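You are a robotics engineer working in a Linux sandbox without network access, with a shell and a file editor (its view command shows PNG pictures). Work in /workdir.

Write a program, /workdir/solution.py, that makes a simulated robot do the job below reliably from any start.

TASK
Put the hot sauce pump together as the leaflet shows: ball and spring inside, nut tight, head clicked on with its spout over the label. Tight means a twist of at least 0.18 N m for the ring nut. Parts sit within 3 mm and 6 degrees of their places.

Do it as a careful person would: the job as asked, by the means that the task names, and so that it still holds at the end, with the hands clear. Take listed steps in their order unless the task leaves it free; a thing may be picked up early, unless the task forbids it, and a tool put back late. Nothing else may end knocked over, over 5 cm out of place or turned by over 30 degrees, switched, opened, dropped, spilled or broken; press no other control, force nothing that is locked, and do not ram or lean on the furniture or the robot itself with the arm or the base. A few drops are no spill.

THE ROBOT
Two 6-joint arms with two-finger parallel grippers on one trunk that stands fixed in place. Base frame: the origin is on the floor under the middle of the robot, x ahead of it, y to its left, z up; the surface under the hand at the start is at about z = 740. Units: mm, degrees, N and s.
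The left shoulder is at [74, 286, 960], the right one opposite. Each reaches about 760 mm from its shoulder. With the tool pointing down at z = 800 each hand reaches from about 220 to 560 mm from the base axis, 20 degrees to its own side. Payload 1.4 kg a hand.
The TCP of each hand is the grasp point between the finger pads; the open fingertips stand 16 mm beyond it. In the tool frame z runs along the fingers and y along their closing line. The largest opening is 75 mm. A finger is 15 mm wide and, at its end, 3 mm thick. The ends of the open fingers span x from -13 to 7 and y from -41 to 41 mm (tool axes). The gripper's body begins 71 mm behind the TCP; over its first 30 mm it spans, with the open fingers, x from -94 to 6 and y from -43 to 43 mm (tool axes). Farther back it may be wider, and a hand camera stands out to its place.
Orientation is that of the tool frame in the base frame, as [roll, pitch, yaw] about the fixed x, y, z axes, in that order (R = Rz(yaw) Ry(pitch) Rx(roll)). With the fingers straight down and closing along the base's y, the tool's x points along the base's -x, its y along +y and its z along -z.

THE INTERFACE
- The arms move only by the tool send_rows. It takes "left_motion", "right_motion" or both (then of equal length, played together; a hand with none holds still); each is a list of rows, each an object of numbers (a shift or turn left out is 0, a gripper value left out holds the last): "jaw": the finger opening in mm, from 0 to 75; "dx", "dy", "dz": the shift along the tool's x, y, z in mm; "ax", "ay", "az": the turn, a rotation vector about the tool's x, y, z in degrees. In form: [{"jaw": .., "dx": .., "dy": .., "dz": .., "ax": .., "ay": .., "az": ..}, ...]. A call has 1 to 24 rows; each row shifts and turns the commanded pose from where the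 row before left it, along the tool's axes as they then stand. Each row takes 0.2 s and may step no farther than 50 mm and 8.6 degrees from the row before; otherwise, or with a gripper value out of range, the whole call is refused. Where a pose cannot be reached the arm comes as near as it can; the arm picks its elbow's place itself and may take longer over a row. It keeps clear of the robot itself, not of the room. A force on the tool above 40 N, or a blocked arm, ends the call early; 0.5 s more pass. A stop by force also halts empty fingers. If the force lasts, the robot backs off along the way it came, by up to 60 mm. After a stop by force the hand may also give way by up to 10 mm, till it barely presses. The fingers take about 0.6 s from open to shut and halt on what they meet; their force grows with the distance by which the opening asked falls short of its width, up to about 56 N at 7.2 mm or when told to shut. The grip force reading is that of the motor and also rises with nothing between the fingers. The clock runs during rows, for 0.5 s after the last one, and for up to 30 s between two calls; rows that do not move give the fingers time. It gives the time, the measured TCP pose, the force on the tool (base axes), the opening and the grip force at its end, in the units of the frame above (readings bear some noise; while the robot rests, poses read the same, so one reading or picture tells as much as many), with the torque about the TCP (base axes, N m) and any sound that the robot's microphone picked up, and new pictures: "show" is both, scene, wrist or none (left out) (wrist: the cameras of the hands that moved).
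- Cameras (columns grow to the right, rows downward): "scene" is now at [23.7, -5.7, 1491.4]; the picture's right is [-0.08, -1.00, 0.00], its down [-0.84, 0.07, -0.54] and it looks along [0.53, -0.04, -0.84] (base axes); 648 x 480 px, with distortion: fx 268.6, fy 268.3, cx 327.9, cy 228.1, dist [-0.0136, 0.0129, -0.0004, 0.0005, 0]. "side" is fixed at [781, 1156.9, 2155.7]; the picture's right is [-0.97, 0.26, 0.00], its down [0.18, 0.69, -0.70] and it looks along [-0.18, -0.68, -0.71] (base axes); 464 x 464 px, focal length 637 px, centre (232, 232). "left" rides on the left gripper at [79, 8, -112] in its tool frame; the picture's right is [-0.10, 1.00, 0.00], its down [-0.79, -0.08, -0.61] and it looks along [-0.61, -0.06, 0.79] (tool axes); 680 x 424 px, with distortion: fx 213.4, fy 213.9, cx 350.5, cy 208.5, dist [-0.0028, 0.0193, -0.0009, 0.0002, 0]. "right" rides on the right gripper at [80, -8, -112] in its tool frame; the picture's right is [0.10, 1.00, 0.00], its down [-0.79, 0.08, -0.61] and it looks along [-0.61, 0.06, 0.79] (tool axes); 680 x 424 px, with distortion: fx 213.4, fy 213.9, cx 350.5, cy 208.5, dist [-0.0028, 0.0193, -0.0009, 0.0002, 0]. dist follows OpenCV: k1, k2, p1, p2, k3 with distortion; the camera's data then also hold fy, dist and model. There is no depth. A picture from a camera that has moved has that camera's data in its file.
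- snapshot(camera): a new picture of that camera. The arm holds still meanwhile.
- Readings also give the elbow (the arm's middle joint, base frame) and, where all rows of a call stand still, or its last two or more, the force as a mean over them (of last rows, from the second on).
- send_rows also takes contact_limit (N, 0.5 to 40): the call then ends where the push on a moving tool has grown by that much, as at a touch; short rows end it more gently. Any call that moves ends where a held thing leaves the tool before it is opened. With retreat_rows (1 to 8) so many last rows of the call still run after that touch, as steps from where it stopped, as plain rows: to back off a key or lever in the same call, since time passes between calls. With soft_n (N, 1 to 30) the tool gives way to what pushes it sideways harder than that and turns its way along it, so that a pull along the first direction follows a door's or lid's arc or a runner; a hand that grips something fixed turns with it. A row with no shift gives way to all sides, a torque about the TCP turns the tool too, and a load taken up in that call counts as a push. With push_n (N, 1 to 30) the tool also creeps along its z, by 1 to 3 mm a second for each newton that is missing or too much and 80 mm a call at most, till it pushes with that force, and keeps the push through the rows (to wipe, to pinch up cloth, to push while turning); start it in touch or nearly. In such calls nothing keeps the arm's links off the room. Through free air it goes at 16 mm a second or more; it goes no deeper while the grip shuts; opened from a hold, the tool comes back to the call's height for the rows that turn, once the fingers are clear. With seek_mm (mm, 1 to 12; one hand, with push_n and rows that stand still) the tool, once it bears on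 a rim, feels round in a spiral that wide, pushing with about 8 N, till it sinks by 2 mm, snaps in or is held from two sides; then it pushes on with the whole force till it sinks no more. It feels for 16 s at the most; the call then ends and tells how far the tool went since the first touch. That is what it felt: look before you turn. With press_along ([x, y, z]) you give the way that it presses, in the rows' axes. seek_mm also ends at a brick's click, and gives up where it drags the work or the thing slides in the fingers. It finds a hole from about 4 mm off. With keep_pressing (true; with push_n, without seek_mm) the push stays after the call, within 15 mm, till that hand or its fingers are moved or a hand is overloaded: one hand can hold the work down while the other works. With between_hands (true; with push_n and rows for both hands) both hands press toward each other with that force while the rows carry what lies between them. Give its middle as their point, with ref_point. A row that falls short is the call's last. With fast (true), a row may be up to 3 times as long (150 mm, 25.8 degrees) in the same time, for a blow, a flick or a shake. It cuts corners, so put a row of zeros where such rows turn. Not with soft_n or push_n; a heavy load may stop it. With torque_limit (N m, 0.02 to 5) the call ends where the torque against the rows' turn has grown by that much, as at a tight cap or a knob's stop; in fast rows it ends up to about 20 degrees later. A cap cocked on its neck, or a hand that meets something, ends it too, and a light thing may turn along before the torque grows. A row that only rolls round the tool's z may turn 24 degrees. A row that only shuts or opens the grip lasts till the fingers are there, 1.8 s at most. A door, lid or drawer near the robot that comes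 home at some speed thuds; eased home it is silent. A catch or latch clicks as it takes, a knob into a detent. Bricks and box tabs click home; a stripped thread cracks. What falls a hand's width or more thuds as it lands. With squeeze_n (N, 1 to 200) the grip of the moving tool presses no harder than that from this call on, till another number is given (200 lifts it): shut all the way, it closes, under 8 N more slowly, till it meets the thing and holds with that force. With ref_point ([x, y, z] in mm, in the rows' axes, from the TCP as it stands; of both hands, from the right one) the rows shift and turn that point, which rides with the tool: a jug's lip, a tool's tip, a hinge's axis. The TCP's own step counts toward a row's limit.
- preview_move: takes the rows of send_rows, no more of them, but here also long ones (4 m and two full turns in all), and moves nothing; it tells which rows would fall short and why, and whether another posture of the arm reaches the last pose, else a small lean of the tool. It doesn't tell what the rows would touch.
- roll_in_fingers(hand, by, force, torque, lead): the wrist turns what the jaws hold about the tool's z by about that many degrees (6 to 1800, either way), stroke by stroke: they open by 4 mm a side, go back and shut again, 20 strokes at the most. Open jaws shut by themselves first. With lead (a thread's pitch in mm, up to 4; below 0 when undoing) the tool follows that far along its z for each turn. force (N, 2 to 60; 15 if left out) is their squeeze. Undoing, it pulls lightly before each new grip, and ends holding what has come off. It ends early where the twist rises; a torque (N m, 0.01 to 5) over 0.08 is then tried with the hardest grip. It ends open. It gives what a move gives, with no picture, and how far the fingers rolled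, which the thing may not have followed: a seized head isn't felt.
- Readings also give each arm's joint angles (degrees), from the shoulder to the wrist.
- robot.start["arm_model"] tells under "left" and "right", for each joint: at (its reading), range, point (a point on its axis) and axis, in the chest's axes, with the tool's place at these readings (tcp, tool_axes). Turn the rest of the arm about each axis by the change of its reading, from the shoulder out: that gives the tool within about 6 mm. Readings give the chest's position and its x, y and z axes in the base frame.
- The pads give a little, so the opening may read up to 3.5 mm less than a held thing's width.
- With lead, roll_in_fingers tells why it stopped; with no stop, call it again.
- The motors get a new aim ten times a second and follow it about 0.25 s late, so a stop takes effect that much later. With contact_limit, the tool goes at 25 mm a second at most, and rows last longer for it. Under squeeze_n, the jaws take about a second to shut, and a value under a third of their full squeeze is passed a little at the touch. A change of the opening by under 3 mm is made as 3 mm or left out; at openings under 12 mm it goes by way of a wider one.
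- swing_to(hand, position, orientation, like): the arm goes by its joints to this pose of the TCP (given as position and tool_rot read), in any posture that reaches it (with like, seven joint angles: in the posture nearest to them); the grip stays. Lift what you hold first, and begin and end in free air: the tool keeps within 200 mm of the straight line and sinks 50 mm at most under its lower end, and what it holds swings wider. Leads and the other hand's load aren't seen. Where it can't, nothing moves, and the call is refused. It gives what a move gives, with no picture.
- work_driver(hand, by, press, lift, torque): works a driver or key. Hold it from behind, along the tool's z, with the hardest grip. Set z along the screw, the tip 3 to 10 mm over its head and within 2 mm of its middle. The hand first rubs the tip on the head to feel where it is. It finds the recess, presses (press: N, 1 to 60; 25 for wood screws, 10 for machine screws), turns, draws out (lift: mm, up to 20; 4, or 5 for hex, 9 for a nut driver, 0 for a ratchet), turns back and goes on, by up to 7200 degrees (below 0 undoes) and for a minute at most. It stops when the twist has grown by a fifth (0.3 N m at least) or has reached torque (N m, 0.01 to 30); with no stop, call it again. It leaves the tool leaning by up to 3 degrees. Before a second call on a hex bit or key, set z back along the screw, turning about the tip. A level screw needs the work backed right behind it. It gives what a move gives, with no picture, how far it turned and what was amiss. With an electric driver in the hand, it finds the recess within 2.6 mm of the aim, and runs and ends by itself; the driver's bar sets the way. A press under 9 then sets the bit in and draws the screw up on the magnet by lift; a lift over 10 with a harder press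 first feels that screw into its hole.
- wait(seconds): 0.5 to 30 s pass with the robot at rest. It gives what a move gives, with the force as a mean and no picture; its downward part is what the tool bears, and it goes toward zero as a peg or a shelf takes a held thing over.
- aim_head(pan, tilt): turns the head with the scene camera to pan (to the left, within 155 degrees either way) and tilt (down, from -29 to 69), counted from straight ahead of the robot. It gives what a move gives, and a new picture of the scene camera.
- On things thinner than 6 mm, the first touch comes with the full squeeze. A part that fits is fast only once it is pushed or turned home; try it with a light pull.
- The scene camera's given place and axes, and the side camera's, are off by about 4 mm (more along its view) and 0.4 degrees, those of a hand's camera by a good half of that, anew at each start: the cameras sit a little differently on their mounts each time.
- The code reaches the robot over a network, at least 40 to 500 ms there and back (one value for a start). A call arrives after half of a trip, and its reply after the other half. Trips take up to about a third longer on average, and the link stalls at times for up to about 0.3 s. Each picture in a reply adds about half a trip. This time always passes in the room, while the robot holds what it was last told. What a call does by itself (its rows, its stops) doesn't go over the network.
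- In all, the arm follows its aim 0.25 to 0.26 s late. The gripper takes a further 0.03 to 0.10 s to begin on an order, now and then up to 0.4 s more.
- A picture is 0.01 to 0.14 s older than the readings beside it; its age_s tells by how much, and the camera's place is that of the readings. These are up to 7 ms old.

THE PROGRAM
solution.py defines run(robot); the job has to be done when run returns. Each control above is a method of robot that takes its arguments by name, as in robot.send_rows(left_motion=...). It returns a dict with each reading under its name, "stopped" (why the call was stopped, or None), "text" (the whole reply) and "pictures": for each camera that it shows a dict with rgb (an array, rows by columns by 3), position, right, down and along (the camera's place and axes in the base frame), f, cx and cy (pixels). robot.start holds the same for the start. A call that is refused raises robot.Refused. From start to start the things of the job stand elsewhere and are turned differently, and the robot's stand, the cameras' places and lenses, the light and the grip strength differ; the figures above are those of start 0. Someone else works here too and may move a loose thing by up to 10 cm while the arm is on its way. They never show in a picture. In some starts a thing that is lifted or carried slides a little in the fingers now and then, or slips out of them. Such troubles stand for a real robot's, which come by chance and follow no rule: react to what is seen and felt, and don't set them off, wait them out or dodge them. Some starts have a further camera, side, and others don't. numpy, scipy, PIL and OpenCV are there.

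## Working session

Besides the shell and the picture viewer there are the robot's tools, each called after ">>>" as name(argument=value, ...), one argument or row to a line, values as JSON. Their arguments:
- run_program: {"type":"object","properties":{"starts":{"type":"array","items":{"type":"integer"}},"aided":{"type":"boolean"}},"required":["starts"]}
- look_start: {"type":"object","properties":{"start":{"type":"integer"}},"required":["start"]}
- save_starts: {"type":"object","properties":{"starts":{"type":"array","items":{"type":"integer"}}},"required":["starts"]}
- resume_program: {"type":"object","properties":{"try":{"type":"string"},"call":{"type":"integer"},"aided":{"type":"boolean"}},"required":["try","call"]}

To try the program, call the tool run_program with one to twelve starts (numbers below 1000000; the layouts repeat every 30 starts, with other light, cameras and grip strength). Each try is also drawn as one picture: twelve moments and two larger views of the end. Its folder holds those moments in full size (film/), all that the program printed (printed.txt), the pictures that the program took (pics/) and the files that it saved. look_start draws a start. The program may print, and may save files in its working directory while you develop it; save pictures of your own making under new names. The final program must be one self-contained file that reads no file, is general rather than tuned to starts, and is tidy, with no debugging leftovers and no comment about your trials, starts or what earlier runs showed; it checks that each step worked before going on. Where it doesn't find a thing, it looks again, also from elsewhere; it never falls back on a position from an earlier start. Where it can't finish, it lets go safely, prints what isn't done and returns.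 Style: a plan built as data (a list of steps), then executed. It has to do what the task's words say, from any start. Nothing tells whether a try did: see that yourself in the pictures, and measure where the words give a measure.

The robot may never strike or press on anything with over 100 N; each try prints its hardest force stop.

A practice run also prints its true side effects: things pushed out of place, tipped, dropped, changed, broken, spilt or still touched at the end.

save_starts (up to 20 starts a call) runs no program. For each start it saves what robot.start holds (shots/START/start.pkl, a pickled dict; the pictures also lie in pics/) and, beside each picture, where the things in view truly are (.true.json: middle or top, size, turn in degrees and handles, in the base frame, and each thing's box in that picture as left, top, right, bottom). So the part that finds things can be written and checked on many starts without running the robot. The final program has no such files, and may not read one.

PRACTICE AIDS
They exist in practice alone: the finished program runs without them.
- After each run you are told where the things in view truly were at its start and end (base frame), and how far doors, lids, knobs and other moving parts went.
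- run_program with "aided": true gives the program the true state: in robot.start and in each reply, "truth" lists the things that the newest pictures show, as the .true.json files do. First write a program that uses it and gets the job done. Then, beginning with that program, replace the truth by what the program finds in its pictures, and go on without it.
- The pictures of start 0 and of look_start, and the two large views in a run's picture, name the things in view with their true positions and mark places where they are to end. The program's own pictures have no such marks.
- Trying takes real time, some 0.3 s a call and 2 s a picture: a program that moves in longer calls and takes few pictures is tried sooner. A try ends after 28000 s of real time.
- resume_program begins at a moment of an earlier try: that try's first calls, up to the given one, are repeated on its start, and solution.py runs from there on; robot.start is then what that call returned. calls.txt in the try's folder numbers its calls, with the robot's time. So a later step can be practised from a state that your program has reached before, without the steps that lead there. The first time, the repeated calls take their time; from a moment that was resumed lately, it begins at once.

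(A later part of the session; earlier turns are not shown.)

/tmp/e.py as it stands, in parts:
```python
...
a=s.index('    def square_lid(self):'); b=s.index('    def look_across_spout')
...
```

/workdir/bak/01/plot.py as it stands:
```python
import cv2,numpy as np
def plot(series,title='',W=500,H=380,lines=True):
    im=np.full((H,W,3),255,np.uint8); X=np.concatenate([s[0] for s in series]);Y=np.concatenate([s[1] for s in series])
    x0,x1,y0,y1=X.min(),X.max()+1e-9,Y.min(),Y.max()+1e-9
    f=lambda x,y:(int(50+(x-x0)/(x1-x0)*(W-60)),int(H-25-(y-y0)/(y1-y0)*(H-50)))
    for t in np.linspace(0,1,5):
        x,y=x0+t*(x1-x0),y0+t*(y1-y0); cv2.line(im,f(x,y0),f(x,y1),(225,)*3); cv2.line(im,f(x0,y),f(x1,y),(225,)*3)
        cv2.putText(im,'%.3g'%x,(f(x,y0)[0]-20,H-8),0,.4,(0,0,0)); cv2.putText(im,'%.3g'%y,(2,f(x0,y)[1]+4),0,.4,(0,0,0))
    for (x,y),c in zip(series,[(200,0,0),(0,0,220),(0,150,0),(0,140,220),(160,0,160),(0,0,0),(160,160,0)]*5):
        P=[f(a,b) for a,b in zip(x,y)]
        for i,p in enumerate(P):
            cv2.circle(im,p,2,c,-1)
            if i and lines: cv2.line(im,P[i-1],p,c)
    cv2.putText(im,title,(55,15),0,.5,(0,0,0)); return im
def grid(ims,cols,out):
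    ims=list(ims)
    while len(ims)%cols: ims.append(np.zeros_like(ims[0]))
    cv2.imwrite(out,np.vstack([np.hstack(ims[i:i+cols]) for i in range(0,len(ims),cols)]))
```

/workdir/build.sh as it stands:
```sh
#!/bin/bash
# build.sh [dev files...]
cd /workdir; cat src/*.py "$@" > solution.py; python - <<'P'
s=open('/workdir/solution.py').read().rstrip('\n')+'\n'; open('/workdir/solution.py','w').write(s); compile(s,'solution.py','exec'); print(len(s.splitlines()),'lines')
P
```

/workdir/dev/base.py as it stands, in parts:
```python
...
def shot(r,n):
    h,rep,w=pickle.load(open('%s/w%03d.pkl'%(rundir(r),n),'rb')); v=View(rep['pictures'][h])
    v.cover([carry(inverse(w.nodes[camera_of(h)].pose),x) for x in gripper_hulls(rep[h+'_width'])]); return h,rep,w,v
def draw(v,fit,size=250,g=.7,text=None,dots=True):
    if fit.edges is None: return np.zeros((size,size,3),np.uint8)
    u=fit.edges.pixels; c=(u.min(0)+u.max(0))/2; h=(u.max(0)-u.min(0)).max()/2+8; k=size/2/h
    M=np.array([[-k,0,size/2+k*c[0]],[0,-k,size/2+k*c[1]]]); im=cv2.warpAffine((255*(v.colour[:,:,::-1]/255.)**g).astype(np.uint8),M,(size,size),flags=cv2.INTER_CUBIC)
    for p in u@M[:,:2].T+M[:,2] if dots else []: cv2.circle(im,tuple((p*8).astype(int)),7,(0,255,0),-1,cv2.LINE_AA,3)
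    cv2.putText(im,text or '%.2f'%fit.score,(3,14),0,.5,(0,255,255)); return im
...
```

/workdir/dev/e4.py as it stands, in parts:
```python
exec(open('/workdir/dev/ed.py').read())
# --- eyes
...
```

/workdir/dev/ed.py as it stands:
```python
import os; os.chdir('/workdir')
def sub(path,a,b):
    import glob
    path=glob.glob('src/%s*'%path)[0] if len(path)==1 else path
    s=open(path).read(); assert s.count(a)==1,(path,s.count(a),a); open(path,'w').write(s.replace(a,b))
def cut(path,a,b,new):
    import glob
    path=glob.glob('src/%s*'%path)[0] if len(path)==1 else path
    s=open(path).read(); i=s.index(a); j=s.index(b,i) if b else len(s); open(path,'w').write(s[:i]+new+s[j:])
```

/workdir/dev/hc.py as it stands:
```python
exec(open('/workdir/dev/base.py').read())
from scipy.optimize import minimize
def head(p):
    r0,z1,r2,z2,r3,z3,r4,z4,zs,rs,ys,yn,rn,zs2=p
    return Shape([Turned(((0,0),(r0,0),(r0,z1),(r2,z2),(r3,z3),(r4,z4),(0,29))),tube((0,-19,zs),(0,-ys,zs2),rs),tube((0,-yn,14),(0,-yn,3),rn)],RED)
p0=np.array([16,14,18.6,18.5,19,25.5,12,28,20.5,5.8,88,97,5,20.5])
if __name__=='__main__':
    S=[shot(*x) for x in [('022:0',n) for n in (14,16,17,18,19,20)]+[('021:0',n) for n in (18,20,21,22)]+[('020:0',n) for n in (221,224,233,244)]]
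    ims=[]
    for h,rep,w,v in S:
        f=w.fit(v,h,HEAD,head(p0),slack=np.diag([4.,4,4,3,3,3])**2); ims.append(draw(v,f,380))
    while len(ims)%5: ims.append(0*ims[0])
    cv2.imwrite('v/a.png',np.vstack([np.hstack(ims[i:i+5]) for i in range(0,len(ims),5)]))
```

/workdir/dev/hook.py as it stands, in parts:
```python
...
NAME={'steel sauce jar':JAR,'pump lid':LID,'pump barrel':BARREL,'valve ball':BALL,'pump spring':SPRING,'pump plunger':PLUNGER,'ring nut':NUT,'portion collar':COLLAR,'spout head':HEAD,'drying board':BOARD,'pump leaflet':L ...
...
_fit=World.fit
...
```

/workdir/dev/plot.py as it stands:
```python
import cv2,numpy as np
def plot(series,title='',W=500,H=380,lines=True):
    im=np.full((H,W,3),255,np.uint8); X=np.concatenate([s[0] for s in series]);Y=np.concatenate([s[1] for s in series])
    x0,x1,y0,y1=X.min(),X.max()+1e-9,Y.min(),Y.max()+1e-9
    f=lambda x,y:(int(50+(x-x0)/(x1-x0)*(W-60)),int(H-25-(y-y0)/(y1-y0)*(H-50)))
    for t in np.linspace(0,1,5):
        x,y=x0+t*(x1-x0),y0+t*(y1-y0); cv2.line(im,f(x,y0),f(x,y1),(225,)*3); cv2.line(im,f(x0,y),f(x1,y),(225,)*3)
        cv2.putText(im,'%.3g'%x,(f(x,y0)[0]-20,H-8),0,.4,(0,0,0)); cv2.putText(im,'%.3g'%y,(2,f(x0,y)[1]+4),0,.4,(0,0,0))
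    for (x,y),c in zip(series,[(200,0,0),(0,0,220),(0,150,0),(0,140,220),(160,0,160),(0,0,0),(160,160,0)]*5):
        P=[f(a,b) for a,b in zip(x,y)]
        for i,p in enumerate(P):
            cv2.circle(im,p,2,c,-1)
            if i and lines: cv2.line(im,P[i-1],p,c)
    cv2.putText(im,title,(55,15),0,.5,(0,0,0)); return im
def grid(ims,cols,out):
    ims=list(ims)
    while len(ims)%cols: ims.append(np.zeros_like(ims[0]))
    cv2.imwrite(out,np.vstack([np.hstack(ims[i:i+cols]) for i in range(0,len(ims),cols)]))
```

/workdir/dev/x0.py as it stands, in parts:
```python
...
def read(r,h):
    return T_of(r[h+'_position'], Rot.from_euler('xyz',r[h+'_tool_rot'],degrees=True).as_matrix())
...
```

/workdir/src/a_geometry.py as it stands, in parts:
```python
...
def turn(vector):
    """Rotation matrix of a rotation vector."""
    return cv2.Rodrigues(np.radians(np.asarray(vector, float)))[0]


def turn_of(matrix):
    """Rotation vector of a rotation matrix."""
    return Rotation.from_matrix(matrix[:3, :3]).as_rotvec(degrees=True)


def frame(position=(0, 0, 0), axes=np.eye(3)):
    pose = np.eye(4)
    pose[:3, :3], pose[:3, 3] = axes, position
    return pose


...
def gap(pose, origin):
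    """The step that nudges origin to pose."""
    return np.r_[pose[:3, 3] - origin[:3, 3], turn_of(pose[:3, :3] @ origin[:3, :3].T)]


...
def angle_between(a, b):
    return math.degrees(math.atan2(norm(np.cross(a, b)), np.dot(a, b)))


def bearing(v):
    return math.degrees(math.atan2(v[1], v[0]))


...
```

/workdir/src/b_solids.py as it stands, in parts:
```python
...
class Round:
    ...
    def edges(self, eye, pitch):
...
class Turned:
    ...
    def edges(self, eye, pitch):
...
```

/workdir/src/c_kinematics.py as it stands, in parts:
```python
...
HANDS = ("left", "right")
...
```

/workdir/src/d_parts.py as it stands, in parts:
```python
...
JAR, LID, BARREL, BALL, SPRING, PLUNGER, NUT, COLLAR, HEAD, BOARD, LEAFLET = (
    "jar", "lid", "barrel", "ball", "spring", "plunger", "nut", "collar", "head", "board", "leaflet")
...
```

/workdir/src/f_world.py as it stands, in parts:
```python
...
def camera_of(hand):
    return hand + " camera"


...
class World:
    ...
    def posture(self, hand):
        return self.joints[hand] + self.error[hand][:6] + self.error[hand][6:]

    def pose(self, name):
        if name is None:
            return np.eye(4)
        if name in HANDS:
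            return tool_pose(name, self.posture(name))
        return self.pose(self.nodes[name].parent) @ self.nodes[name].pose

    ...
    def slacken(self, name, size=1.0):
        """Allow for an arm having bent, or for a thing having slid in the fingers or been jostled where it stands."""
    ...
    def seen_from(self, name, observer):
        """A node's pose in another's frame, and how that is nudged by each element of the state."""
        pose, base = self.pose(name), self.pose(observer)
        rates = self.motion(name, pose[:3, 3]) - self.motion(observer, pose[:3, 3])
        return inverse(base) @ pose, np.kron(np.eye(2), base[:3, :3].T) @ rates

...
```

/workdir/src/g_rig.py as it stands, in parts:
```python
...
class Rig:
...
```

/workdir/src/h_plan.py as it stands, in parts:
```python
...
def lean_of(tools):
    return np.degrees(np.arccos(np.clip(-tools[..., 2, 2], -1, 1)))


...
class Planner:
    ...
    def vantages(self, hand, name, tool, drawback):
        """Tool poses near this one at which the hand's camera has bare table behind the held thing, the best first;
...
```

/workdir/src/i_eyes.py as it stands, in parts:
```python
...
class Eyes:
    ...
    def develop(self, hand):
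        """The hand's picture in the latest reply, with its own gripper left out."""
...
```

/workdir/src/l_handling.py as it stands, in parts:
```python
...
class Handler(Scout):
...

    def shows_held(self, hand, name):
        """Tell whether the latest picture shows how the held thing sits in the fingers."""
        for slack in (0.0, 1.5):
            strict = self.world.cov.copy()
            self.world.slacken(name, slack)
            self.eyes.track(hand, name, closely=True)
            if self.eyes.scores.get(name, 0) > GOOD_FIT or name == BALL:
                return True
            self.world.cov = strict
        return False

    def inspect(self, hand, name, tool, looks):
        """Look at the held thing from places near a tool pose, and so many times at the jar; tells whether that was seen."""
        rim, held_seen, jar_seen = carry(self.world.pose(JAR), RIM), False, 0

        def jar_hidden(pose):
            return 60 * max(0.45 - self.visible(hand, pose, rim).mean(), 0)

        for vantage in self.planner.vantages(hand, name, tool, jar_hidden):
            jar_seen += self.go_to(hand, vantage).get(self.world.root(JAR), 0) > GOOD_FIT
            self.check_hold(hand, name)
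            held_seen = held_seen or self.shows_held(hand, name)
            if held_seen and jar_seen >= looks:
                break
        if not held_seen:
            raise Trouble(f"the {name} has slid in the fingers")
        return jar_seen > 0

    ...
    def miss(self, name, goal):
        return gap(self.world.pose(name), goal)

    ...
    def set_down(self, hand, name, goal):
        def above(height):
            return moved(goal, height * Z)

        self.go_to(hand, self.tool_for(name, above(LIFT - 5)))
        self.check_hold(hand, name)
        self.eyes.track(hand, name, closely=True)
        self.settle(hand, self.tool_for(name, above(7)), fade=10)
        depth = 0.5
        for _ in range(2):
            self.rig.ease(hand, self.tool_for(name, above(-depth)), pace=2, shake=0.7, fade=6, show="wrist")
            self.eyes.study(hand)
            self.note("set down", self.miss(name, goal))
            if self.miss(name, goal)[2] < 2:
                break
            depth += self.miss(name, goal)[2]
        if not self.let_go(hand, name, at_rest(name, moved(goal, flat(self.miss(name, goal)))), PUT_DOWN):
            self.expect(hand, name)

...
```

View /workdir/v/a.png

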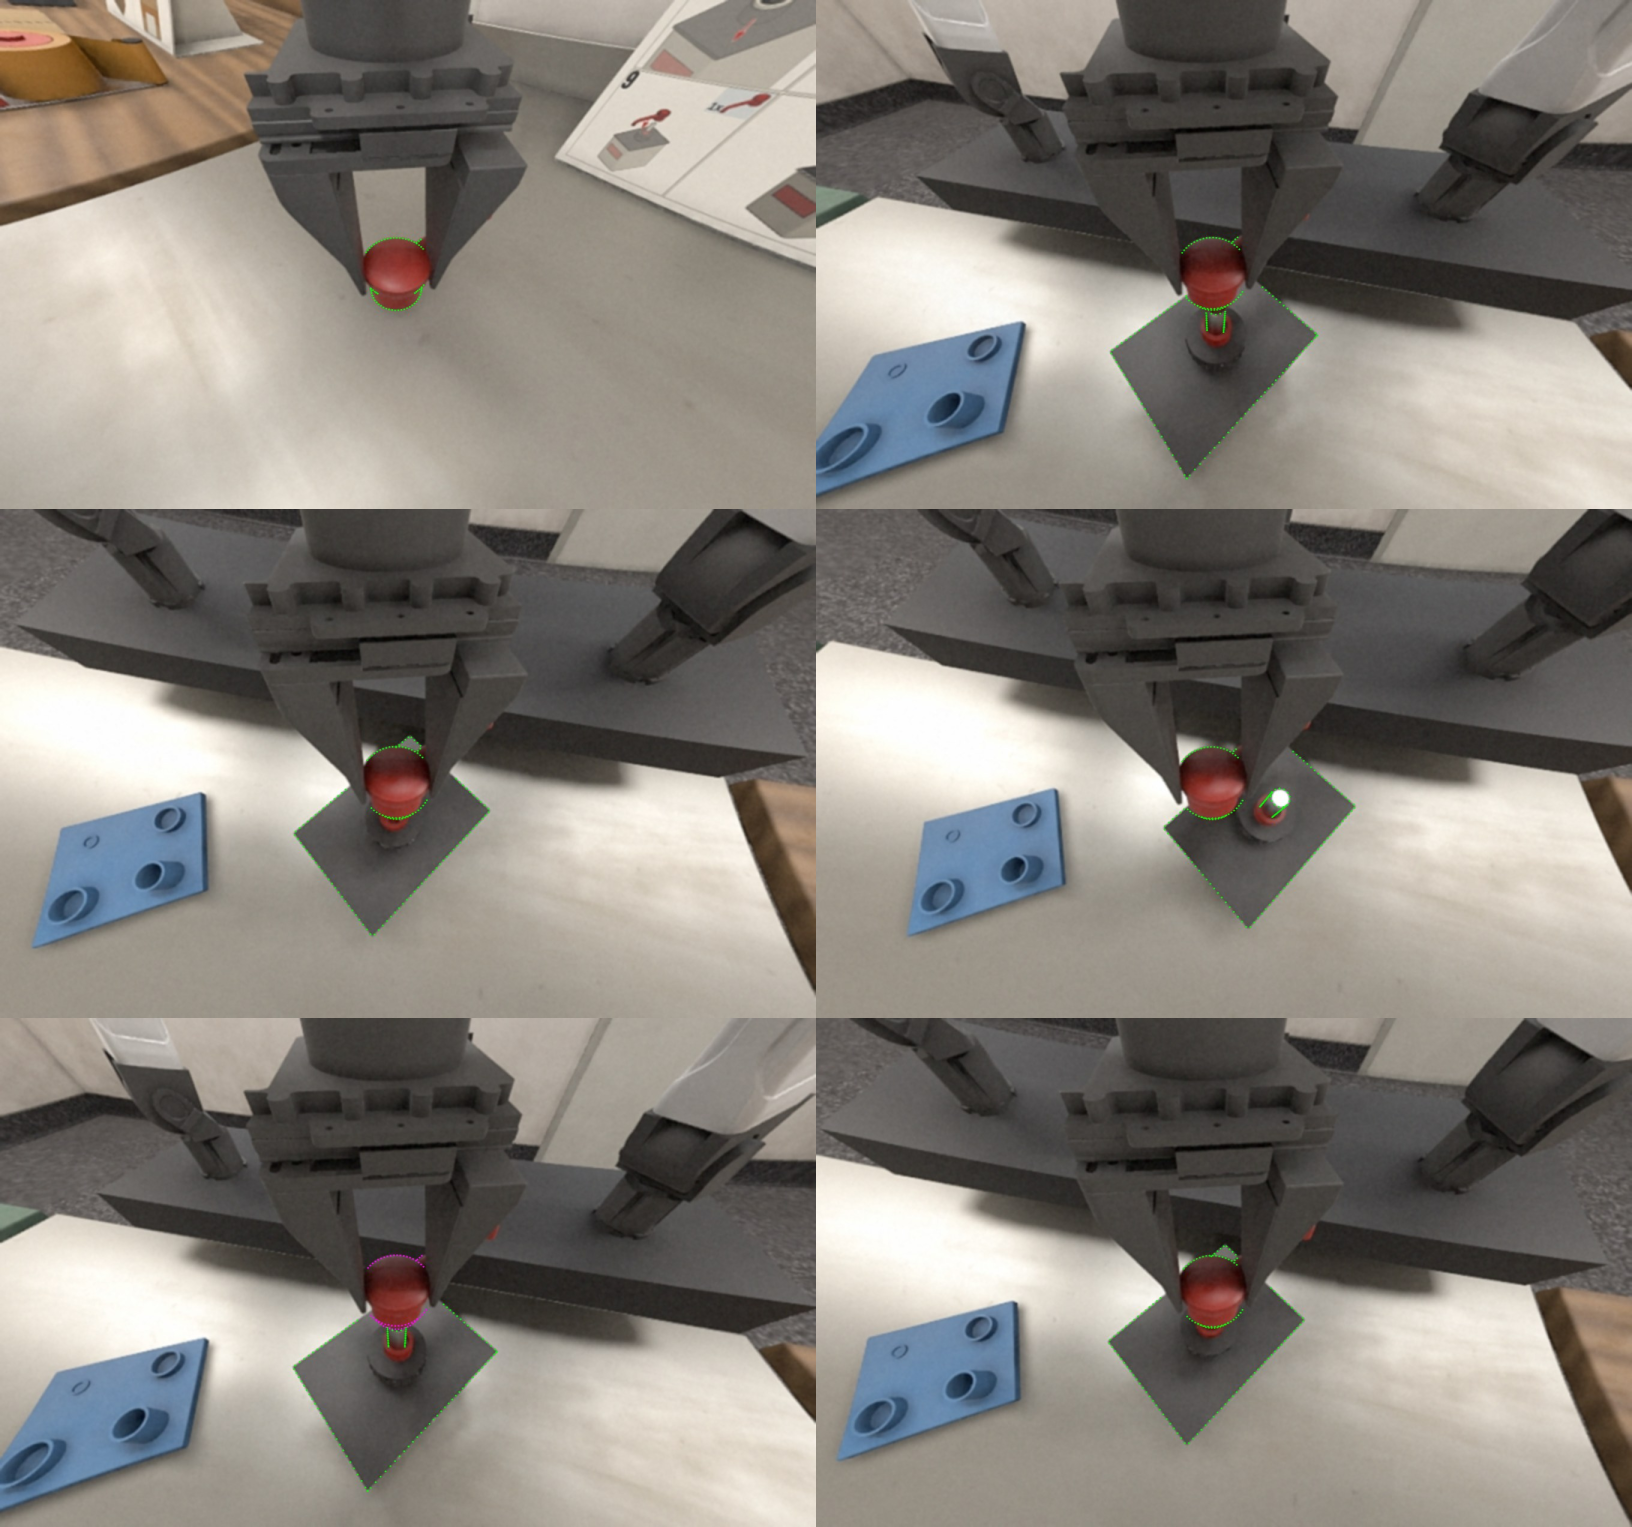

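```bash
cd /workdir && sed -n 1,36p dev/hook.py; sed -n 52,90p dev/hook.py; ls dev; grep -n "def takings" -A48 src/h_plan.py; grep -n "def vantages" -A22 src/h_plan.py
```

```text
# ======================= development hooks
import sys, os, pickle, time, traceback
np.set_printoptions(precision=2, suppress=True, linewidth=170)
NAME={'steel sauce jar':JAR,'pump lid':LID,'pump barrel':BARREL,'valve ball':BALL,'pump spring':SPRING,'pump plunger':PLUNGER,'ring nut':NUT,'portion collar':COLLAR,'spout head':HEAD,'drying board':BOARD,'pump leaflet':LEAFLET}
def tpose(t):
    T=frame([*t['centre'][:2],t['foot_top_z'][0]],turn(Z*t['yaw']))
    if t['name']=='pump leaflet': return T@frame([0,-96.5,0])
    return T@frame([0,42.5,0]) if t['name']=='spout head' else T
import types
_m=sys.modules['sol']=types.ModuleType('sol')
for _k,_v in list(globals().items()):
    if isinstance(_v,type) and _v.__module__==__name__: _v.__module__='sol'; setattr(_m,_k,_v)
class Dev: studying=False; n=0; calls=0; truth={}; log=[]; fits={}; worker=None; keep=True
class Proxy:
    def __init__(s,r): s._r=r; s.start=r.start; s.Refused=r.Refused; s.upd(r.start)
    def upd(s,x):
        for t in x.get('truth',[]) or []: Dev.truth[NAME.get(t['name'],t['name'])]=t
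    def __getattr__(s,k):
        f=getattr(s._r,k)
        def g(**a):
            Dev.calls+=1; x=f(**a); s.upd(x)
            import re
            m=re.findall(r'(?im)^.*(?:sound|heard|click|thud|crack).*$',x.get('text',''))
            if m: print('   SOUND',m)
            if x.get('stopped'): print('   STOPPED',k,x['stopped'])
            return x
        return g
def tt(*names): return ' | '.join('%s %s z%s yaw%s tilt%s'%(n,[int(c) for c in Dev.truth[n]['centre'][:2]],[int(c) for c in Dev.truth[n]['foot_top_z']],Dev.truth[n]['yaw'],Dev.truth[n]['tilt']) for n in names if n in Dev.truth)
Candidate.__repr__=lambda c:'(%d %d %d m%.2f s%.2f%s)'%(*c.pose[:3,3],c.match,c.score,(' L',' I')[int(c.pose[2,2]<-.7)]*int(is_fallen(c.pose))+(' P%d'%angle_between(c.pose[:3,2],Z))*(c.spread is PROPPED))
def _note(self,*a): print('  [%d %.0fs]'%(Dev.calls,self.rig.reply['clock']),*a); sys.stdout.flush()
Scout.note=_note
_fit=World.fit
def _f(self,view,hand,name,shape=None):
    f=_fit(self,view,hand,name,shape)
    if name not in Dev.fits or not Dev.studying: Dev.fits[name]=f
def _bare(v):
    v=copy.copy(v); v.__dict__={k:x for k,x in v.__dict__.items() if k in ('focal','centre','lens','free')}; return v
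def ckpt(w,tag):
    r=w.rig.robot; w.rig.robot=None; v=w.eyes.view; w.eyes.view=None; ov=w.eyes.open_view; w.eyes.open_view={h:_bare(x) for h,x in ov.items()}
    pickle.dump(w,open('ck_%s.pkl'%tag,'wb')); w.rig.robot=r; w.eyes.view=v; w.eyes.open_view=ov; print('CKPT',tag,'call',Dev.calls); sys.stdout.flush()
def restore(robot,path):
    w=pickle.load(open(path,'rb')); w.rig.robot=robot; w.planner.__dict__.setdefault('failed',[]); w.planner.margins=AMPLE; w.world.__dict__.setdefault('table',WORK_AREA); w.finder.__dict__.setdefault('misses',{n:[] for n in KINDS}); return w
def begin(robot):
    sys.stdout=open('out.txt','w',buffering=1); return Proxy(robot)
def from_truth(w):
    for n,t in Dev.truth.items():
        if n in KINDS and n not in w.world.known(): w.world.put(n,tpose(t),ON_TABLE)
_sag=Rig.learn_sag
def _ls(self,hand):
    0 and print('      sag goal',self.goal[hand].round(0),'short',self.goal[hand]-self.world.joints[hand]-self.world.error[hand][:6],'trim',self.trim[hand]); _sag(self,hand)
Rig.learn_sag=_ls
def refresh(w):
    w.rig.hold('right',show='both')
    for n in w.world.known():
        if w.world.nodes[n].parent is None and n in Dev.truth and norm(tpose(Dev.truth[n])[:2,3]-w.world.pose(n)[:2,3])>25: print('MOVED',n); w.world.put(n,tpose(Dev.truth[n]),ON_TABLE)
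ba.py
base.py
bl.py
bl2.py
bl3.py
bp.py
bp2.py
cal0.py
cfg.py
cr.py
crops.py
cs.py
cu.py
cu2.py
d1.py
d2.py
d3.py
d4.py
dims.py
dims2.py
down.py
drop.py
ds.py
ds_ball.pkl
ds_barrel.pkl
ds_collar.pkl
ds_head.pkl
ds_nut.pkl
ds_plunger.pkl
ds_spring.pkl
e4.py
ed.py
ef.py
ef.sh
eg.py
eh.py
ep.pkl
ep.py
err.pkl
errfit.py
fall.sh
fd.py
fingers.py
gl.py
h1.py
hc.py
hc2.py
hc3.py
hd.py
head.txt
hook.py
hook2.py
hs.py
ht.py
ih.py
ins.py
ins2.py
ins3.py
ins4.py
ins5.py
inside.pkl
jar1.py
kinfit.py
lg.sh
lib.py
lint.py
lo.sh
look.py
lu.py
lu2.py
m1.py
m2.py
mc.pkl
mc.py
mc2.py
mc3.py
mcbad.pkl
meas.py
meas2.py
mf.py
mos.py
ol.py
ov.py
pall.sh
pd.py
pl.py
plot.py
pv.py
q1.py
r.py
rep.sh
res.sh
res2.sh
rl.py
rp.py
s1.py
s2.py
seq.py
seq1.py
sl.py
sm.sh
spr.py
stiff.py
sv.py
t1.py
tb.py
te.py
top.py
tp.py
tr.py
tv.py
why.py
wy.py
x0.py
x1.py
x2.py
x3.py
x4.py
x5.py
x6.py
zo.py
219:    def takings(self, name, pose, steepest=180.0, anywhere=False):
220-        """For each hand and pinch that can take a thing from a pose, or from a like pose anywhere:
221-        these, the grips and their costs."""
222-        obstacles, found = self.obstacles(name) + [self.obstacle(name, pose)], []
223-        for hand, pinch in itertools.product(HANDS, self.pinches_for(name, pose)):
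224-            grips = grips_for(pinch)
225-            lean = lean_of(pose @ grips)
226-            allowed = closes_level(pose, grips) & misses_bulges(pinch, grips) & (lean_of(grips) < steepest + 1) & (lean < 80)
227-            if anywhere:
228-                costs = np.where(allowed & (lean < 60), lean / 5, np.inf)
229-            else:
230-                costs = lean / 5 + self.costs(hand, pose @ grips, self.margins.lift, wide_opening(pinch), obstacles, allowed)
231-            if np.isfinite(costs).any():
232-                found.append((hand, pinch, grips, costs))
233-        return found
234-
235-    def best_move(self, name, takings, goals, rise=LIFT):
236-        """The cheapest way to bring a thing to one of the goals."""
237-        symmetry, obstacles, moves = KINDS[name].symmetry, self.obstacles(name), []
238-        for (hand, pinch, grips, pick), goal in itertools.product(takings, goals):
239-            useful = closes_level(goal, grips) & (np.isfinite(pick) if symmetry else np.isfinite(pick).any(0))
240-            place = self.costs(hand, goal @ grips, rise, wide_opening(pinch), obstacles, useful)
241-            spun = np.indices(place.shape)[0] if symmetry else np.broadcast_to(place.argmin(0), place.shape)
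242-            total = pick + np.take_along_axis(place, spun, 0)
243-            i, j = np.unravel_index(total.argmin(), total.shape)
244-            moves.append(Move(total[i, j], hand, pinch, grips[i, j], goal @ grips[spun[i, j], j]))
245-        return cheapest(moves)
246-
247-    def free_spots(self, name, stance, hands, reserved=()):
248-        """Lists of poses in which a thing may be put at one free place each, the handiest places first."""
249-        obstacles = self.obstacles(name) + list(reserved)
250-        room = np.min([shape.distance(carry(inverse(pose), SPOTS + z * Z)) for shape, pose, _ in obstacles for z in (7, 100)], 0)
251-        stretch = np.min([np.abs(reach_to(hand, SPOTS) - 320) for hand in hands], 0)
252-        cost = np.linalg.norm(SPOTS - self.world.pose(name)[:3, 3], axis=1) / 250 + (stretch / 70) ** 2
253-        period, taken = 360 if stance.tilt % 180 else KINDS[name].symmetry or 1, []
254-        for spot in SPOTS[np.argsort(cost + 150 / np.clip(room, 1, 110))]:
255-            if all(norm(spot - other) > 40 for other in taken) and len(taken) < 40:
256-                poses = [frame(spot, turn(yaw * Z)) @ stance_pose(name, stance) for yaw in np.arange(0, period, 30)]
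257-                footprints = [thing_spheres(name, at_rest(name, pose)) for pose in poses]
258-                poses = [pose for pose, spheres in zip(poses, footprints) if room_around(spheres, obstacles) > 22
259-                         and (self.world.within_table(spheres) - spheres[:, 3]).min() > EDGE_ROOM]
260-                if poses:
261-                    taken.append(spot)
262-                    yield poses
263-
264-    def relay(self, name, hands, onward=lambda pose: 0.0, reserved=()):
265-        """The best move to a free place near these hands; onward gives the cost of going on from there.
266-        A fallen thing is stood up, or else put so that it can be stood up in the fewest further moves."""
267-        pose, stances, tried, next_goals = self.world.pose(name), KINDS[name].stances, [], []
304:    def vantages(self, hand, name, tool, drawback):
305-        """Tool poses near this one at which the hand's camera has bare table behind the held thing, the best first;
306-        drawback gives a further cost of a pose."""
307-        nodes, obstacles, kind = self.world.nodes, self.obstacles(), KINDS[name]
308-        tools = frames(tool[:3, 3] + np.concatenate([r * spokes(12) for r in (50, 90, 130)]), tool[:3, :3])
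309-        costs = self.costs(hand, tools, 0, OPEN, obstacles)
310-        for i, pose in enumerate(tools):
311-            eye, middle = (pose @ nodes[camera_of(hand)].pose)[:3, 3], carry(pose @ nodes[name].pose, kind.height / 2 * Z)
312-            stretch = np.linspace(1, (eye[2] - TABLE) / (eye[2] - middle[2]), 12)[:, None]
313-            sight = np.c_[eye + stretch * (middle - eye), stretch * min(kind.radius + 6, 60 if name in BULKY else 30)]
314-            clutter = max(-room_around(sight, obstacles), EDGE_ROOM + sight[-1, 3] - self.world.within_table(sight[-1]), 0)
315-            costs[i] += norm(pose[:3, 3] - tool[:3, 3]) / 40 + clutter / 2 + drawback(pose)
316-        found = []
317-        for pose in tools[np.argsort(costs)[:np.isfinite(costs).sum()]]:
318-            if all(norm(pose[:3, 3] - other[:3, 3]) > 80 for other in found):
319-                found.append(pose)
320-        return found[:3] or [tool]
321-
322-    def jar_path(self):
323-        """The stops on the jar's cheapest way to where an arm can stand over it, and the parts in that way."""
324-        pose, others = self.world.pose(JAR), [name for name in self.world.standing() if name != JAR]
325-        body = thing_spheres(JAR, frame(axes=pose[:3, :3]))
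326-        shifts = np.stack(np.mgrid[-480:61:15, -330:331:15], -1)
```

```bash
cd /workdir && cat dev/hc3.py | head -40; cat dev/lib.py | head -30; cat dev/ih.py | head -30
```

```text
exec(open('/workdir/dev/hc.py').read().split("if __name__")[0])
class R: 
    def width(s,h): return s.reply[h+'_width']
old=KINDS[HEAD].shape
p1=np.array([15.8,13.2,18.3,19.4,19,25.5,12,28.3,19.5,5.95,88,101,4.8,21.2]); p2=np.array([16,13.5,18.5,19.4,19.1,25.5,12,28.3,19.5,6,88,100,5,21.5])
for tag,shape in (('old',old),('p0',head(p0)),('p1',head(p1)),('p2',head(p2))):
    KINDS[HEAD].shape=shape; h,rep,w,v=shot('020:0',217); print(tag); w.loosen(HEAD,(3,3,0,0,0,2))
    e=Eyes.__new__(Eyes); e.rig=R(); e.world=w; e.finger_fits=dict.fromkeys(HANDS,4); e.open_view={}
    for n in range(217,236):
        h,rep,w2,v=shot('020:0',n)
        if n==221:
            pose,tool=w.pose(HEAD),w.pose(h); off=carry(inverse(tool)@pose,22*Z)[1]; print('off',off); w.put(HEAD,moved(pose,-off*tool[:3,1]),IN_HAND,h)
        e.rig.reply=rep; w.arm_moved(h,w2.joints[h],True); sc=_study(e,h,PLUNGER)
        L=inverse(w.pose(LID))@w.pose(HEAD)
        if n in (220,221,222,224,232,233,235): print('  ',n,'%.2f'%sc[HEAD],(inverse(w.pose(h))@w.pose(HEAD))[:3,3],L[:3,3] if n>223 else '',turn_of(L@frame(axes=turn(180*Z))) if n>223 else '')
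import sys,glob,pickle,time,os
def load(*prefixes,ns=None):
    ns={'__name__':'__main__'} if ns is None else ns
    for f in sorted(glob.glob('/workdir/src/*.py')):
        if not prefixes or os.path.basename(f)[0] in prefixes: exec(compile(open(f).read(),f,'exec'),ns)
    return ns
# ih.py run:start... : error of the held part's foot against the lid, in the hand's heading frame (forward, left, up)
exec(open('/workdir/dev/base.py').read())
for run in sys.argv[1:]:
    N=len(glob.glob(rundir(run)+'/w*.pkl')); P=[pickle.load(open('%s/w%03d.pkl'%(rundir(run),n),'rb')) for n in range(1,N+1)]; out={}
    for n in range(len(P)-1):
        h,rep,w=P[n]; w2=P[n+1][2]; name=w.held_by(h)
        if not name or name==LID or w2.held_by(h)!=name or w.nodes[JAR].parent!=LID: continue
        tr={NAME.get(t['name']):t for t in rep.get('truth',[])}
        if name not in tr or LID not in tr: continue
        if norm(flat(w.pose(name)[:3,3]-w.pose(LID)[:3,3]))>6: continue
        e=Eyes.__new__(Eyes); e.rig=Rig.__new__(Rig); e.rig.reply=rep; e.world=w; e.finger_fits=dict.fromkeys(HANDS,9); e.open_view={}; e.ignored={LEAFLET,JAR,BALL,NUT,PLUNGER,SPRING,COLLAR}-{name}
        so=sys.stdout; sys.stdout=open(os.devnull,'w'); _study(e,h,name if name in INSIDE else None); sys.stdout=so
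        k=KINDS[name]; c=carry(w.pose(name),k.height/2*Z+(-42.5*Y if name==HEAD else 0))-w.pose(LID)[:3,3]
        t=np.r_[np.array(tr[name]['centre'][:2])-tr[LID]['centre'][:2],np.mean(tr[name]['foot_top_z'])-845]
        f=-unit(flat(w.pose(h)[:3,0])); R=np.array([f,np.cross(Z,f),Z]); ax=R@w.pose(name)[:3,2]
        if os.environ.get('V')==name: print(n+1,c.round(1),t,tr[name]['tilt'],e.scores,w.nodes[name].pose[:3,3].round(1))
        out.setdefault(name,[]).append(np.r_[R@(c-t),np.degrees(ax[:2]),tr[name]['tilt'],angle_between(w.pose(h)[:3,2],-Z)])
    for name,v in out.items(): v=np.array(v); print(run,name,len(v),'err',v[:,:3].mean(0).round(1),'sd',v[:,:3].std(0).round(1),'est lean',v[:,3:5].mean(0).round(1),'true tilt',v[:,5].mean().round(1),'tool',v[:,6].mean().round())
```

```bash
cd /workdir && cat dev/base.py; cat > /tmp/a.py <<'P'
exec(open('/workdir/dev/base.py').read())
for n in (176,177,186,236,237):
    h,rep,w,v=shot('058:4006',n)
    tr={NAME.get(t['name']):t for t in rep['truth']}
    e=Eyes.__new__(Eyes); e.rig=Rig.__new__(Rig); e.rig.reply=rep; e.world=w; e.finger_fits=dict.fromkeys(HANDS,9); e.open_view={}
    v=e.develop(h)
    print(n,'truth',tr[HEAD]['foot_top_z'],tr[HEAD]['tilt'],tr[HEAD]['yaw'],'est tilt',angle_between(w.pose(HEAD)[:3,2],Z),bearing(w.pose(HEAD)[:3,0]),'tool lean',lean_of(w.pose(h)),'in hand',w.nodes[HEAD].pose[:3,3],turn_of(w.nodes[HEAD].pose@frame(axes=turn(180*X))))
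    for slack in (0,.5,1,1.5):
        c=w.cov.copy(); w.slacken(HEAD,slack)
        exp,rates=w.seen_from(HEAD,camera_of(h)); f=_fit(w,v,h,HEAD); w.cov=c
        print('   ',slack,'%.2f'%f.score,'surprise %.1f'%f.surprise,gap(f.pose,exp),None if f.edges is None else f.edges.share)
P
python /tmp/a.py
```

```text
import sys,glob,pickle,time,os
sys.path.insert(0,'/workdir/dev')
_ns=globals()
for _f in sorted(glob.glob('/workdir/src/*.py'))+['/workdir/dev/hook.py']: exec(compile(open(_f).read(),_f,'exec'),_ns)
from plot import grid,plot
World.table=WORK_AREA
def rundir(r): return '/workdir/runs/%s_start%s'%tuple(r.split(':'))
def shot(r,n):
    h,rep,w=pickle.load(open('%s/w%03d.pkl'%(rundir(r),n),'rb')); v=View(rep['pictures'][h])
    v.cover([carry(inverse(w.nodes[camera_of(h)].pose),x) for x in gripper_hulls(rep[h+'_width'])]); return h,rep,w,v
def draw(v,fit,size=250,g=.7,text=None,dots=True):
    if fit.edges is None: return np.zeros((size,size,3),np.uint8)
    u=fit.edges.pixels; c=(u.min(0)+u.max(0))/2; h=(u.max(0)-u.min(0)).max()/2+8; k=size/2/h
    M=np.array([[-k,0,size/2+k*c[0]],[0,-k,size/2+k*c[1]]]); im=cv2.warpAffine((255*(v.colour[:,:,::-1]/255.)**g).astype(np.uint8),M,(size,size),flags=cv2.INTER_CUBIC)
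    for p in u@M[:,:2].T+M[:,2] if dots else []: cv2.circle(im,tuple((p*8).astype(int)),7,(0,255,0),-1,cv2.LINE_AA,3)
    cv2.putText(im,text or '%.2f'%fit.score,(3,14),0,.5,(0,255,255)); return im
def survey_of(s):
    f=sorted(glob.glob('/workdir/runs/*_start%d/survey.pkl'%s))[0]; log,fr,tr=pickle.load(open(f,'rb')); return log,tr
176 truth [775.0, 805.0] 0 88.0 est tilt 0.3586043967391225 85.75405128088583 tool lean 0.15285717976452814 in hand [-2.47 -0.05 26.74] [ -0.15  -0.23 145.07]
    0 0.77 surprise 2.7 [ 0.54  1.44  3.22 -0.02  0.51 -1.63] 0.40372670807453415
    0.5 0.76 surprise 1.9 [ 0.57  1.5   3.33 -0.43  0.77 -1.6 ] 0.40372670807453415
    1 0.71 surprise 3.5 [  0.57   4.42  -3.55 -17.52   0.25  -1.33] 0.3291139240506329
    1.5 0.80 surprise 2.4 [ 0.94  0.95  3.83  4.22  6.13 -1.77] 0.4012738853503185
177 truth [945.0, 976.0] 1 -123.0 est tilt 0.4389878033608481 -125.84662785092644 tool lean 0.26623903612354227 in hand [-2.47 -0.05 26.74] [ -0.15  -0.23 145.07]
    0 0.00 surprise 0.0 [0. 0. 0. 0. 0. 0.] 0.3597560975609756
    0.5 0.54 surprise 4.9 [  0.58   4.21  -3.08 -16.22   1.    -2.56] 0.35443037974683544
    1 0.56 surprise 3.2 [  0.59   4.29  -2.76 -16.67   1.36  -2.53] 0.34375
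    1.5 0.49 surprise 2.5 [  0.58   4.44  -3.53 -16.89   1.62  -2.51] 0.34375
186 truth [921.0, 980.0] 16 -125.0 est tilt 0.5660628792612891 -125.67340916446545 tool lean 16.091499612608388 in hand [-5.46  0.05 23.88] [-19.95  -8.26 141.57]
    0 0.62 surprise 1.5 [ 0.11  0.26 -2.88 -1.2  -2.04  0.5 ] 0.3291139240506329
    0.5 0.61 surprise 1.4 [ 0.08  0.25 -2.83 -1.22 -2.26  0.47] 0.3291139240506329
    1 0.61 surprise 1.2 [ 0.05  0.27 -2.86 -1.23 -2.3   0.75] 0.33544303797468356
    1.5 0.61 surprise 1.1 [ 0.03  0.3  -3.24 -1.18 -2.36  0.72] 0.33544303797468356
236 truth [775.0, 805.0] 1 31.0 est tilt 0.37843643610005506 30.023310472684578 tool lean 0.10626555787640682 in hand [-4.42  0.01 27.31] [ -0.45  -0.09 144.91]
    0 0.75 surprise 3.0 [ 0.04 -0.22  2.51  5.83  0.34 -1.5 ] 0.41509433962264153
    0.5 0.76 surprise 2.4 [ 0.06 -0.34  2.52  7.04  0.63 -1.43] 0.42138364779874216
    1 0.77 surprise 1.8 [ 0.09 -0.4   2.45  7.56  1.16 -1.61] 0.4088050314465409
    1.5 0.77 surprise 1.4 [ 0.09 -0.42  2.53  7.68  1.17 -1.59] 0.4088050314465409
237 truth [948.0, 978.0] 1 -125.0 est tilt 0.19106658730100562 -126.58946954514224 tool lean 0.1752336887390211 in hand [-4.42  0.01 27.31] [ -0.45  -0.09 144.91]
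    0 0.00 surprise 0.0 [0. 0. 0. 0. 0. 0.] 0.36585365853658536
    0.5 0.52 surprise 4.9 [  0.19   3.19  -5.17 -15.57   0.77  -1.5 ] 0.35185185185185186
    1 0.44 surprise 3.5 [  0.22   3.34  -5.71 -15.94   0.74  -1.36] 0.35185185185185186
    1.5 0.47 surprise 2.6 [  0.13   3.42  -5.23 -16.4    0.89  -1.54] 0.3375
```

```bash
cd /workdir && python - <<'P'
exec(open('/workdir/dev/ed.py').read())
sub('l','''    def shows_held(self, hand, name):
        """Tell whether the latest picture shows how the held thing sits in the fingers."""
        for slack in (0.0, 1.5):
''','''    def shows_held(self, hand, name, last_look):
        """Tell whether the latest picture shows how the held thing sits in the fingers.
        A weak fit far from the expected pose is believed only when no other look is left."""
        for slack in (0.0, 1.5) if last_look else (0.0,):
''')
sub('l','''        for vantage in self.planner.vantages(hand, name, tool, jar_hidden):
''','''        vantages = self.planner.vantages(hand, name, tool, jar_hidden)
        for vantage in vantages:
''')
sub('l','''self.shows_held(hand, name)
''','''self.shows_held(hand, name, vantage is vantages[-1])
''')
sub('l','''            depth += self.miss(name, goal)[2]
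''','''            depth += min(self.miss(name, goal)[2], 8)
''')
P
grep -n "shows_held" src/*.py dev/hook*.py; grep -h "set down" runs/04[5-9]_*/out.txt runs/05*_*/out.txt | sed -E 's/.*\[ *([-0-9.]+) +([-0-9.]+) +([-0-9.]+).*/\3/' | sort -n | awk '{a[NR]=$1} END{print NR, a[1], a[int(NR/2)], a[int(NR*.9)], a[NR-5],a[NR-4],a[NR-3],a[NR-2],a[NR-1],a[NR]}'; grep -n "CKPT 10" runs/058_start4006/out.txt; cat dev/d2.py dev/res.sh
```

```text
src/l_handling.py:100:    def shows_held(self, hand, name, last_look):
src/l_handling.py:123:            held_seen = held_seen or self.shows_held(hand, name, vantage is vantages[-1])
96 -1.91 0.99 2.94 4.47 4.99 5.98 6.25 20.63 22.09
384:CKPT 10 call 397
def run(robot):
    robot=begin(robot)
    try:
        w=restore(robot,'/workdir/runs/046_start157/ck_2.pkl'); W=w.world
        h,rep,w0=pickle.load(open('/workdir/runs/046_start157/w076.pkl','rb')); W.adopt(w0); w.eyes.ignored-={JAR}
        for step in PLAN[2:4]:
            if not carry_out(w,step): print('Not done'); break
    except Exception: traceback.print_exc(file=sys.stdout)
#!/bin/bash
# res.sh run_dir k : build a resume from checkpoint k; prints the call number
cd /workdir; cat > dev/d2.py <<E
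def run(robot):
    robot=begin(robot)
    try:
        w=restore(robot,'/workdir/runs/$1/ck_$2.pkl')
        for step in PLAN[$2+1:${3:-99}]:
            if not carry_out(w,step): print('Not done'); break
    except Exception: traceback.print_exc(file=sys.stdout)
E
./build.sh dev/hook.py dev/hook2.py $EXTRA dev/d2.py; grep "CKPT $2 " runs/$1/out.txt
```

```bash
cd /workdir && bash dev/res.sh 058_start4006 10; sed -n 395,399p runs/058_start4006/calls.txt | cut -c1-150
```

```text
2862 lines
CKPT 10 call 397
395 1249.6 s send_rows
396 1251.0 s send_rows
397 1254.6 s send_rows
398 1256.2 s send_rows
399 1261.9 s send_rows
```

>>> resume_program(
  try="058_start4006",
  call=397,
  aided=true,
)

```text
start 4006: the program ran to its end; ended at 1757 s after 155 calls; force stops 1, the hardest at 40 N; side effects: none; picture: runs/059_start4006/film.png
truly, at the start (base frame, mm): steel sauce jar middle [545.0, -61.0, 796.0], turned -127.0 degrees; pump lid middle [251.0, 128.0, 755.0], turned -169.0 degrees; pump barrel middle [387.0, -275.0, 806.0], turned -151.0 degrees; valve ball middle [533.0, -462.0, 747.0], turned 128.0 degrees; pump spring middle [361.0, -153.0, 751.0], turned -131.0 degrees; pump plunger middle [474.0, -411.0, 780.0], turned 27.0 degrees; portion collar middle [378.0, -101.0, 747.0], turned 77.0 degrees; ring nut middle [601.0, -218.0, 750.0], turned 152.0 degrees; spout head middle [498.0, 198.0, 754.0], turned 86.0 degrees; drying board middle [395.0, -268.0, 762.0], turned -62.0 degrees
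truly, at the end (base frame, mm): steel sauce jar middle [308.0, 46.0, 796.0], turned -127.0 degrees; pump lid middle [308.0, 47.0, 860.0], turned -127.0 degrees; pump barrel middle [308.0, 46.0, 826.0], turned -103.0 degrees; pump spring middle [307.0, 46.0, 825.0], turned 97.0 degrees; pump plunger middle [308.0, 47.0, 885.0], turned 95.0 degrees; portion collar middle [307.0, 47.0, 889.0], turned 95.0 degrees; ring nut middle [308.0, 47.0, 871.0], turned -172.0 degrees; spout head middle [273.0, 72.0, 926.0], turned -126.0 degrees; drying board middle [395.0, -268.0, 762.0], turned -62.0 degrees
```

```bash
cd /workdir && sed -E 's/([0-9]\.[0-9][0-9])[0-9]+/\1/g' runs/059_start4006/out.txt | grep -v "brought 86" | cut -c1-200 | head -60
```

```text
===== click the head on
  [0 1255s] fit head left 24.34 0.0
    pic 1 l head 0.75
    pic 2 l head 0.71
    pic 3 l head 0.67
  [9 1279s] pick miss [ 0.26 -0.81 -2.01]
    pic 4 l head 0.68
  [10 1283s] pick miss [-0.44 -1.47 -1.57]
  [12 1286s] grip 36.7 60.1
    pic 5 l head 0.77
   after pick head [498, 202] z[775, 805] yaw88.0 tilt0
      shifted head 0.00->0.55 [  0.53   3.82  -3.95 -16.96   1.26  -2.09]
    pic 6 l lid 0.85 head 0.00 plunger 0.33
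    pic 7 l lid 0.88 head 0.60
  [18 1307s] brought 106 [-1.5   0.8  -3.74  0.37  0.53  0.07]
    pic 8 l lid 0.85 head 0.44
    pic 9 l lid 0.85 head 0.49
    pic 10 l lid 0.88 head 0.41
  [21 1320s] brought 73 [ 1.65 -0.88  8.64 -0.36 -1.14 -0.27]
    pic 11 l lid 0.87 head 0.48
    pic 12 l lid 0.88 head 0.39
  [25 1342s] brought 73 [ 2.47 -0.4   7.68 -0.   -1.29 -0.26]
    pic 13 l lid 0.88 head 0.48
  [27 1349s] brought 106 [-0.93  0.45 -2.94  0.33  0.33 -0.05]
    pic 14 l lid 0.89 head 0.65 plunger 0.40
    pic 15 l lid 0.88 head 0.63 plunger 0.36
    pic 16 l lid 0.88 head 0.50
  [34 1363s] brought 106 [-0.84 -0.2  -0.74  0.11  0.14 -0.12]
    pic 17 l lid 0.87 head 0.46
    pic 18 l lid 0.86 head 0.43
    pic 19 l lid 0.87 head 0.48
    pic 20 l lid 0.88 head 0.48
    pic 21 l lid 0.89 head 0.40
  [39 1384s] brought 73 [ 2.12 -0.82  9.06 -0.38 -1.21 -0.19]
    pic 22 l lid 0.88 head 0.47
    pic 23 l lid 0.89 head 0.39
  [43 1407s] brought 73 [ 2.73  0.01  8.02 -0.29 -1.17  0.18]
    pic 24 l lid 0.89 head 0.47
  [45 1414s] brought 106 [ 0.64 -0.07 -0.18 -0.    0.13  0.28]
    pic 25 l lid 0.70 head 0.68 plunger 0.39
    pic 26 l lid 0.77 head 0.62
    pic 27 l lid 0.90 head 0.54
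  [52 1429s] brought 106 [-1.32  0.2  -3.38  0.26  0.45  0.05]
    pic 28 l lid 0.88 head 0.45
    pic 29 l lid 0.88 head 0.44
    pic 30 l lid 0.88 head 0.42
    pic 31 l lid 0.89 head 0.46
  [56 1446s] brought 73 [ 1.96 -0.5   9.54 -0.59 -1.46 -0.12]
    pic 32 l lid 0.88 head 0.47
    pic 33 l lid 0.89 head 0.37
  [60 1468s] brought 73 [ 2.84 -0.19  8.98 -0.28 -1.32 -0.17]
    pic 34 l lid 0.89 head 0.48
  [62 1475s] brought 106 [ 0.15  0.31 -0.11 -0.05  0.1   0.05]
    pic 35 l lid 0.63 head 0.70 plunger 0.35
    pic 36 l lid 0.73 head 0.62
    pic 37 l lid 0.88 head 0.52
  [69 1491s] brought 106 [-0.97  0.09 -3.37  0.21  0.38  0.04]
    pic 38 l lid 0.87 head 0.42
    pic 39 l lid 0.88 head 0.42
    pic 40 l lid 0.89 head 0.44
```

```bash
cd /workdir && cat > /tmp/a.py <<'P'
exec(open('/workdir/dev/base.py').read())
_ff=fit_from
ims=[]
def fit_from(view,shape,pose,expected,spread,blockers,reaches):
    global FARFETCHED
    FARFETCHED=99
    for k in range(1,len(reaches)+1):
        f=_ff(view,shape,pose,expected,spread,blockers,reaches[:k]); print('     ',reaches[:k],'%.2f %.1f'%(f.score,f.surprise),gap(f.pose,expected))
        if k in (1,len(reaches)): ims.append(draw(view,f,400))
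    ims.append(draw(view,f,400,dots=False))
    FARFETCHED=6
    return _ff(view,shape,pose,expected,spread,blockers,reaches)
for n in (176,177,237):
    h,rep,w,v=shot('058:4006',n)
    print(n); f=_fit(w,v,h,HEAD)
cv2.imwrite('v/a.png',np.vstack([np.hstack(ims[i:i+3]) for i in range(0,len(ims),3)]))
h,rep,w,v=shot('059:4006',6); p=Planner(w); print(len(p.vantages(h,HEAD,w.pose(h),lambda p:0)), w.posture(h))
P
python /tmp/a.py
```

```text
176
      [4] 0.70 3.3 [ 0.58  1.85  0.8  -2.87  0.12 -2.84]
      [4, 3] 0.67 3.2 [ 0.39  1.72  2.49 -2.12 -2.17 -1.72]
      [4, 3, 2] 0.70 3.1 [ 0.46  1.56  3.77 -1.42 -1.25 -1.5 ]
      [4, 3, 2, 1.4] 0.73 2.7 [ 0.5   1.48  3.06 -0.19  0.41 -1.66]
      [4, 3, 2, 1.4, 1] 0.74 2.7 [ 0.53  1.4   3.45  0.24  0.38 -1.59]
      [4, 3, 2, 1.4, 1, 1] 0.77 2.7 [ 0.54  1.44  3.22 -0.02  0.51 -1.63]
177
      [4] 0.49 3.4 [ 0.52  2.18 -3.01 -3.87  1.09 -2.4 ]
      [4, 3] 0.53 6.0 [ 0.51  3.07 -4.71 -9.28  0.98 -3.72]
      [4, 3, 2] 0.55 7.4 [  0.52   3.6   -3.95 -12.61   0.01  -2.98]
      [4, 3, 2, 1.4] 0.50 8.1 [  0.53   3.77  -4.24 -14.13   0.04  -3.28]
      [4, 3, 2, 1.4, 1] 0.42 8.2 [  0.56   3.81  -3.75 -14.44   0.04  -2.95]
      [4, 3, 2, 1.4, 1, 1] 0.43 8.3 [  0.55   3.92  -4.21 -14.53   0.08  -2.81]
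237
      [4] 0.44 2.5 [ 0.09  1.11 -3.67 -3.75 -0.05 -1.57]
      [4, 3] 0.49 5.5 [ 0.03  1.97 -6.25 -9.28 -1.32 -2.8 ]
      [4, 3, 2] 0.49 6.6 [  0.14   2.51  -6.76 -12.04  -0.77  -2.34]
      [4, 3, 2, 1.4] 0.53 7.0 [  0.18   2.64  -6.54 -12.9    0.28  -2.2 ]
      [4, 3, 2, 1.4, 1] 0.45 7.1 [  0.15   2.56  -5.55 -13.33   0.53  -2.21]
      [4, 3, 2, 1.4, 1, 1] 0.44 7.3 [  0.17   2.87  -6.85 -13.57   0.25  -1.94]
1 [  51.64   15.15   88.04   76.72   90.01 -109.26]
```

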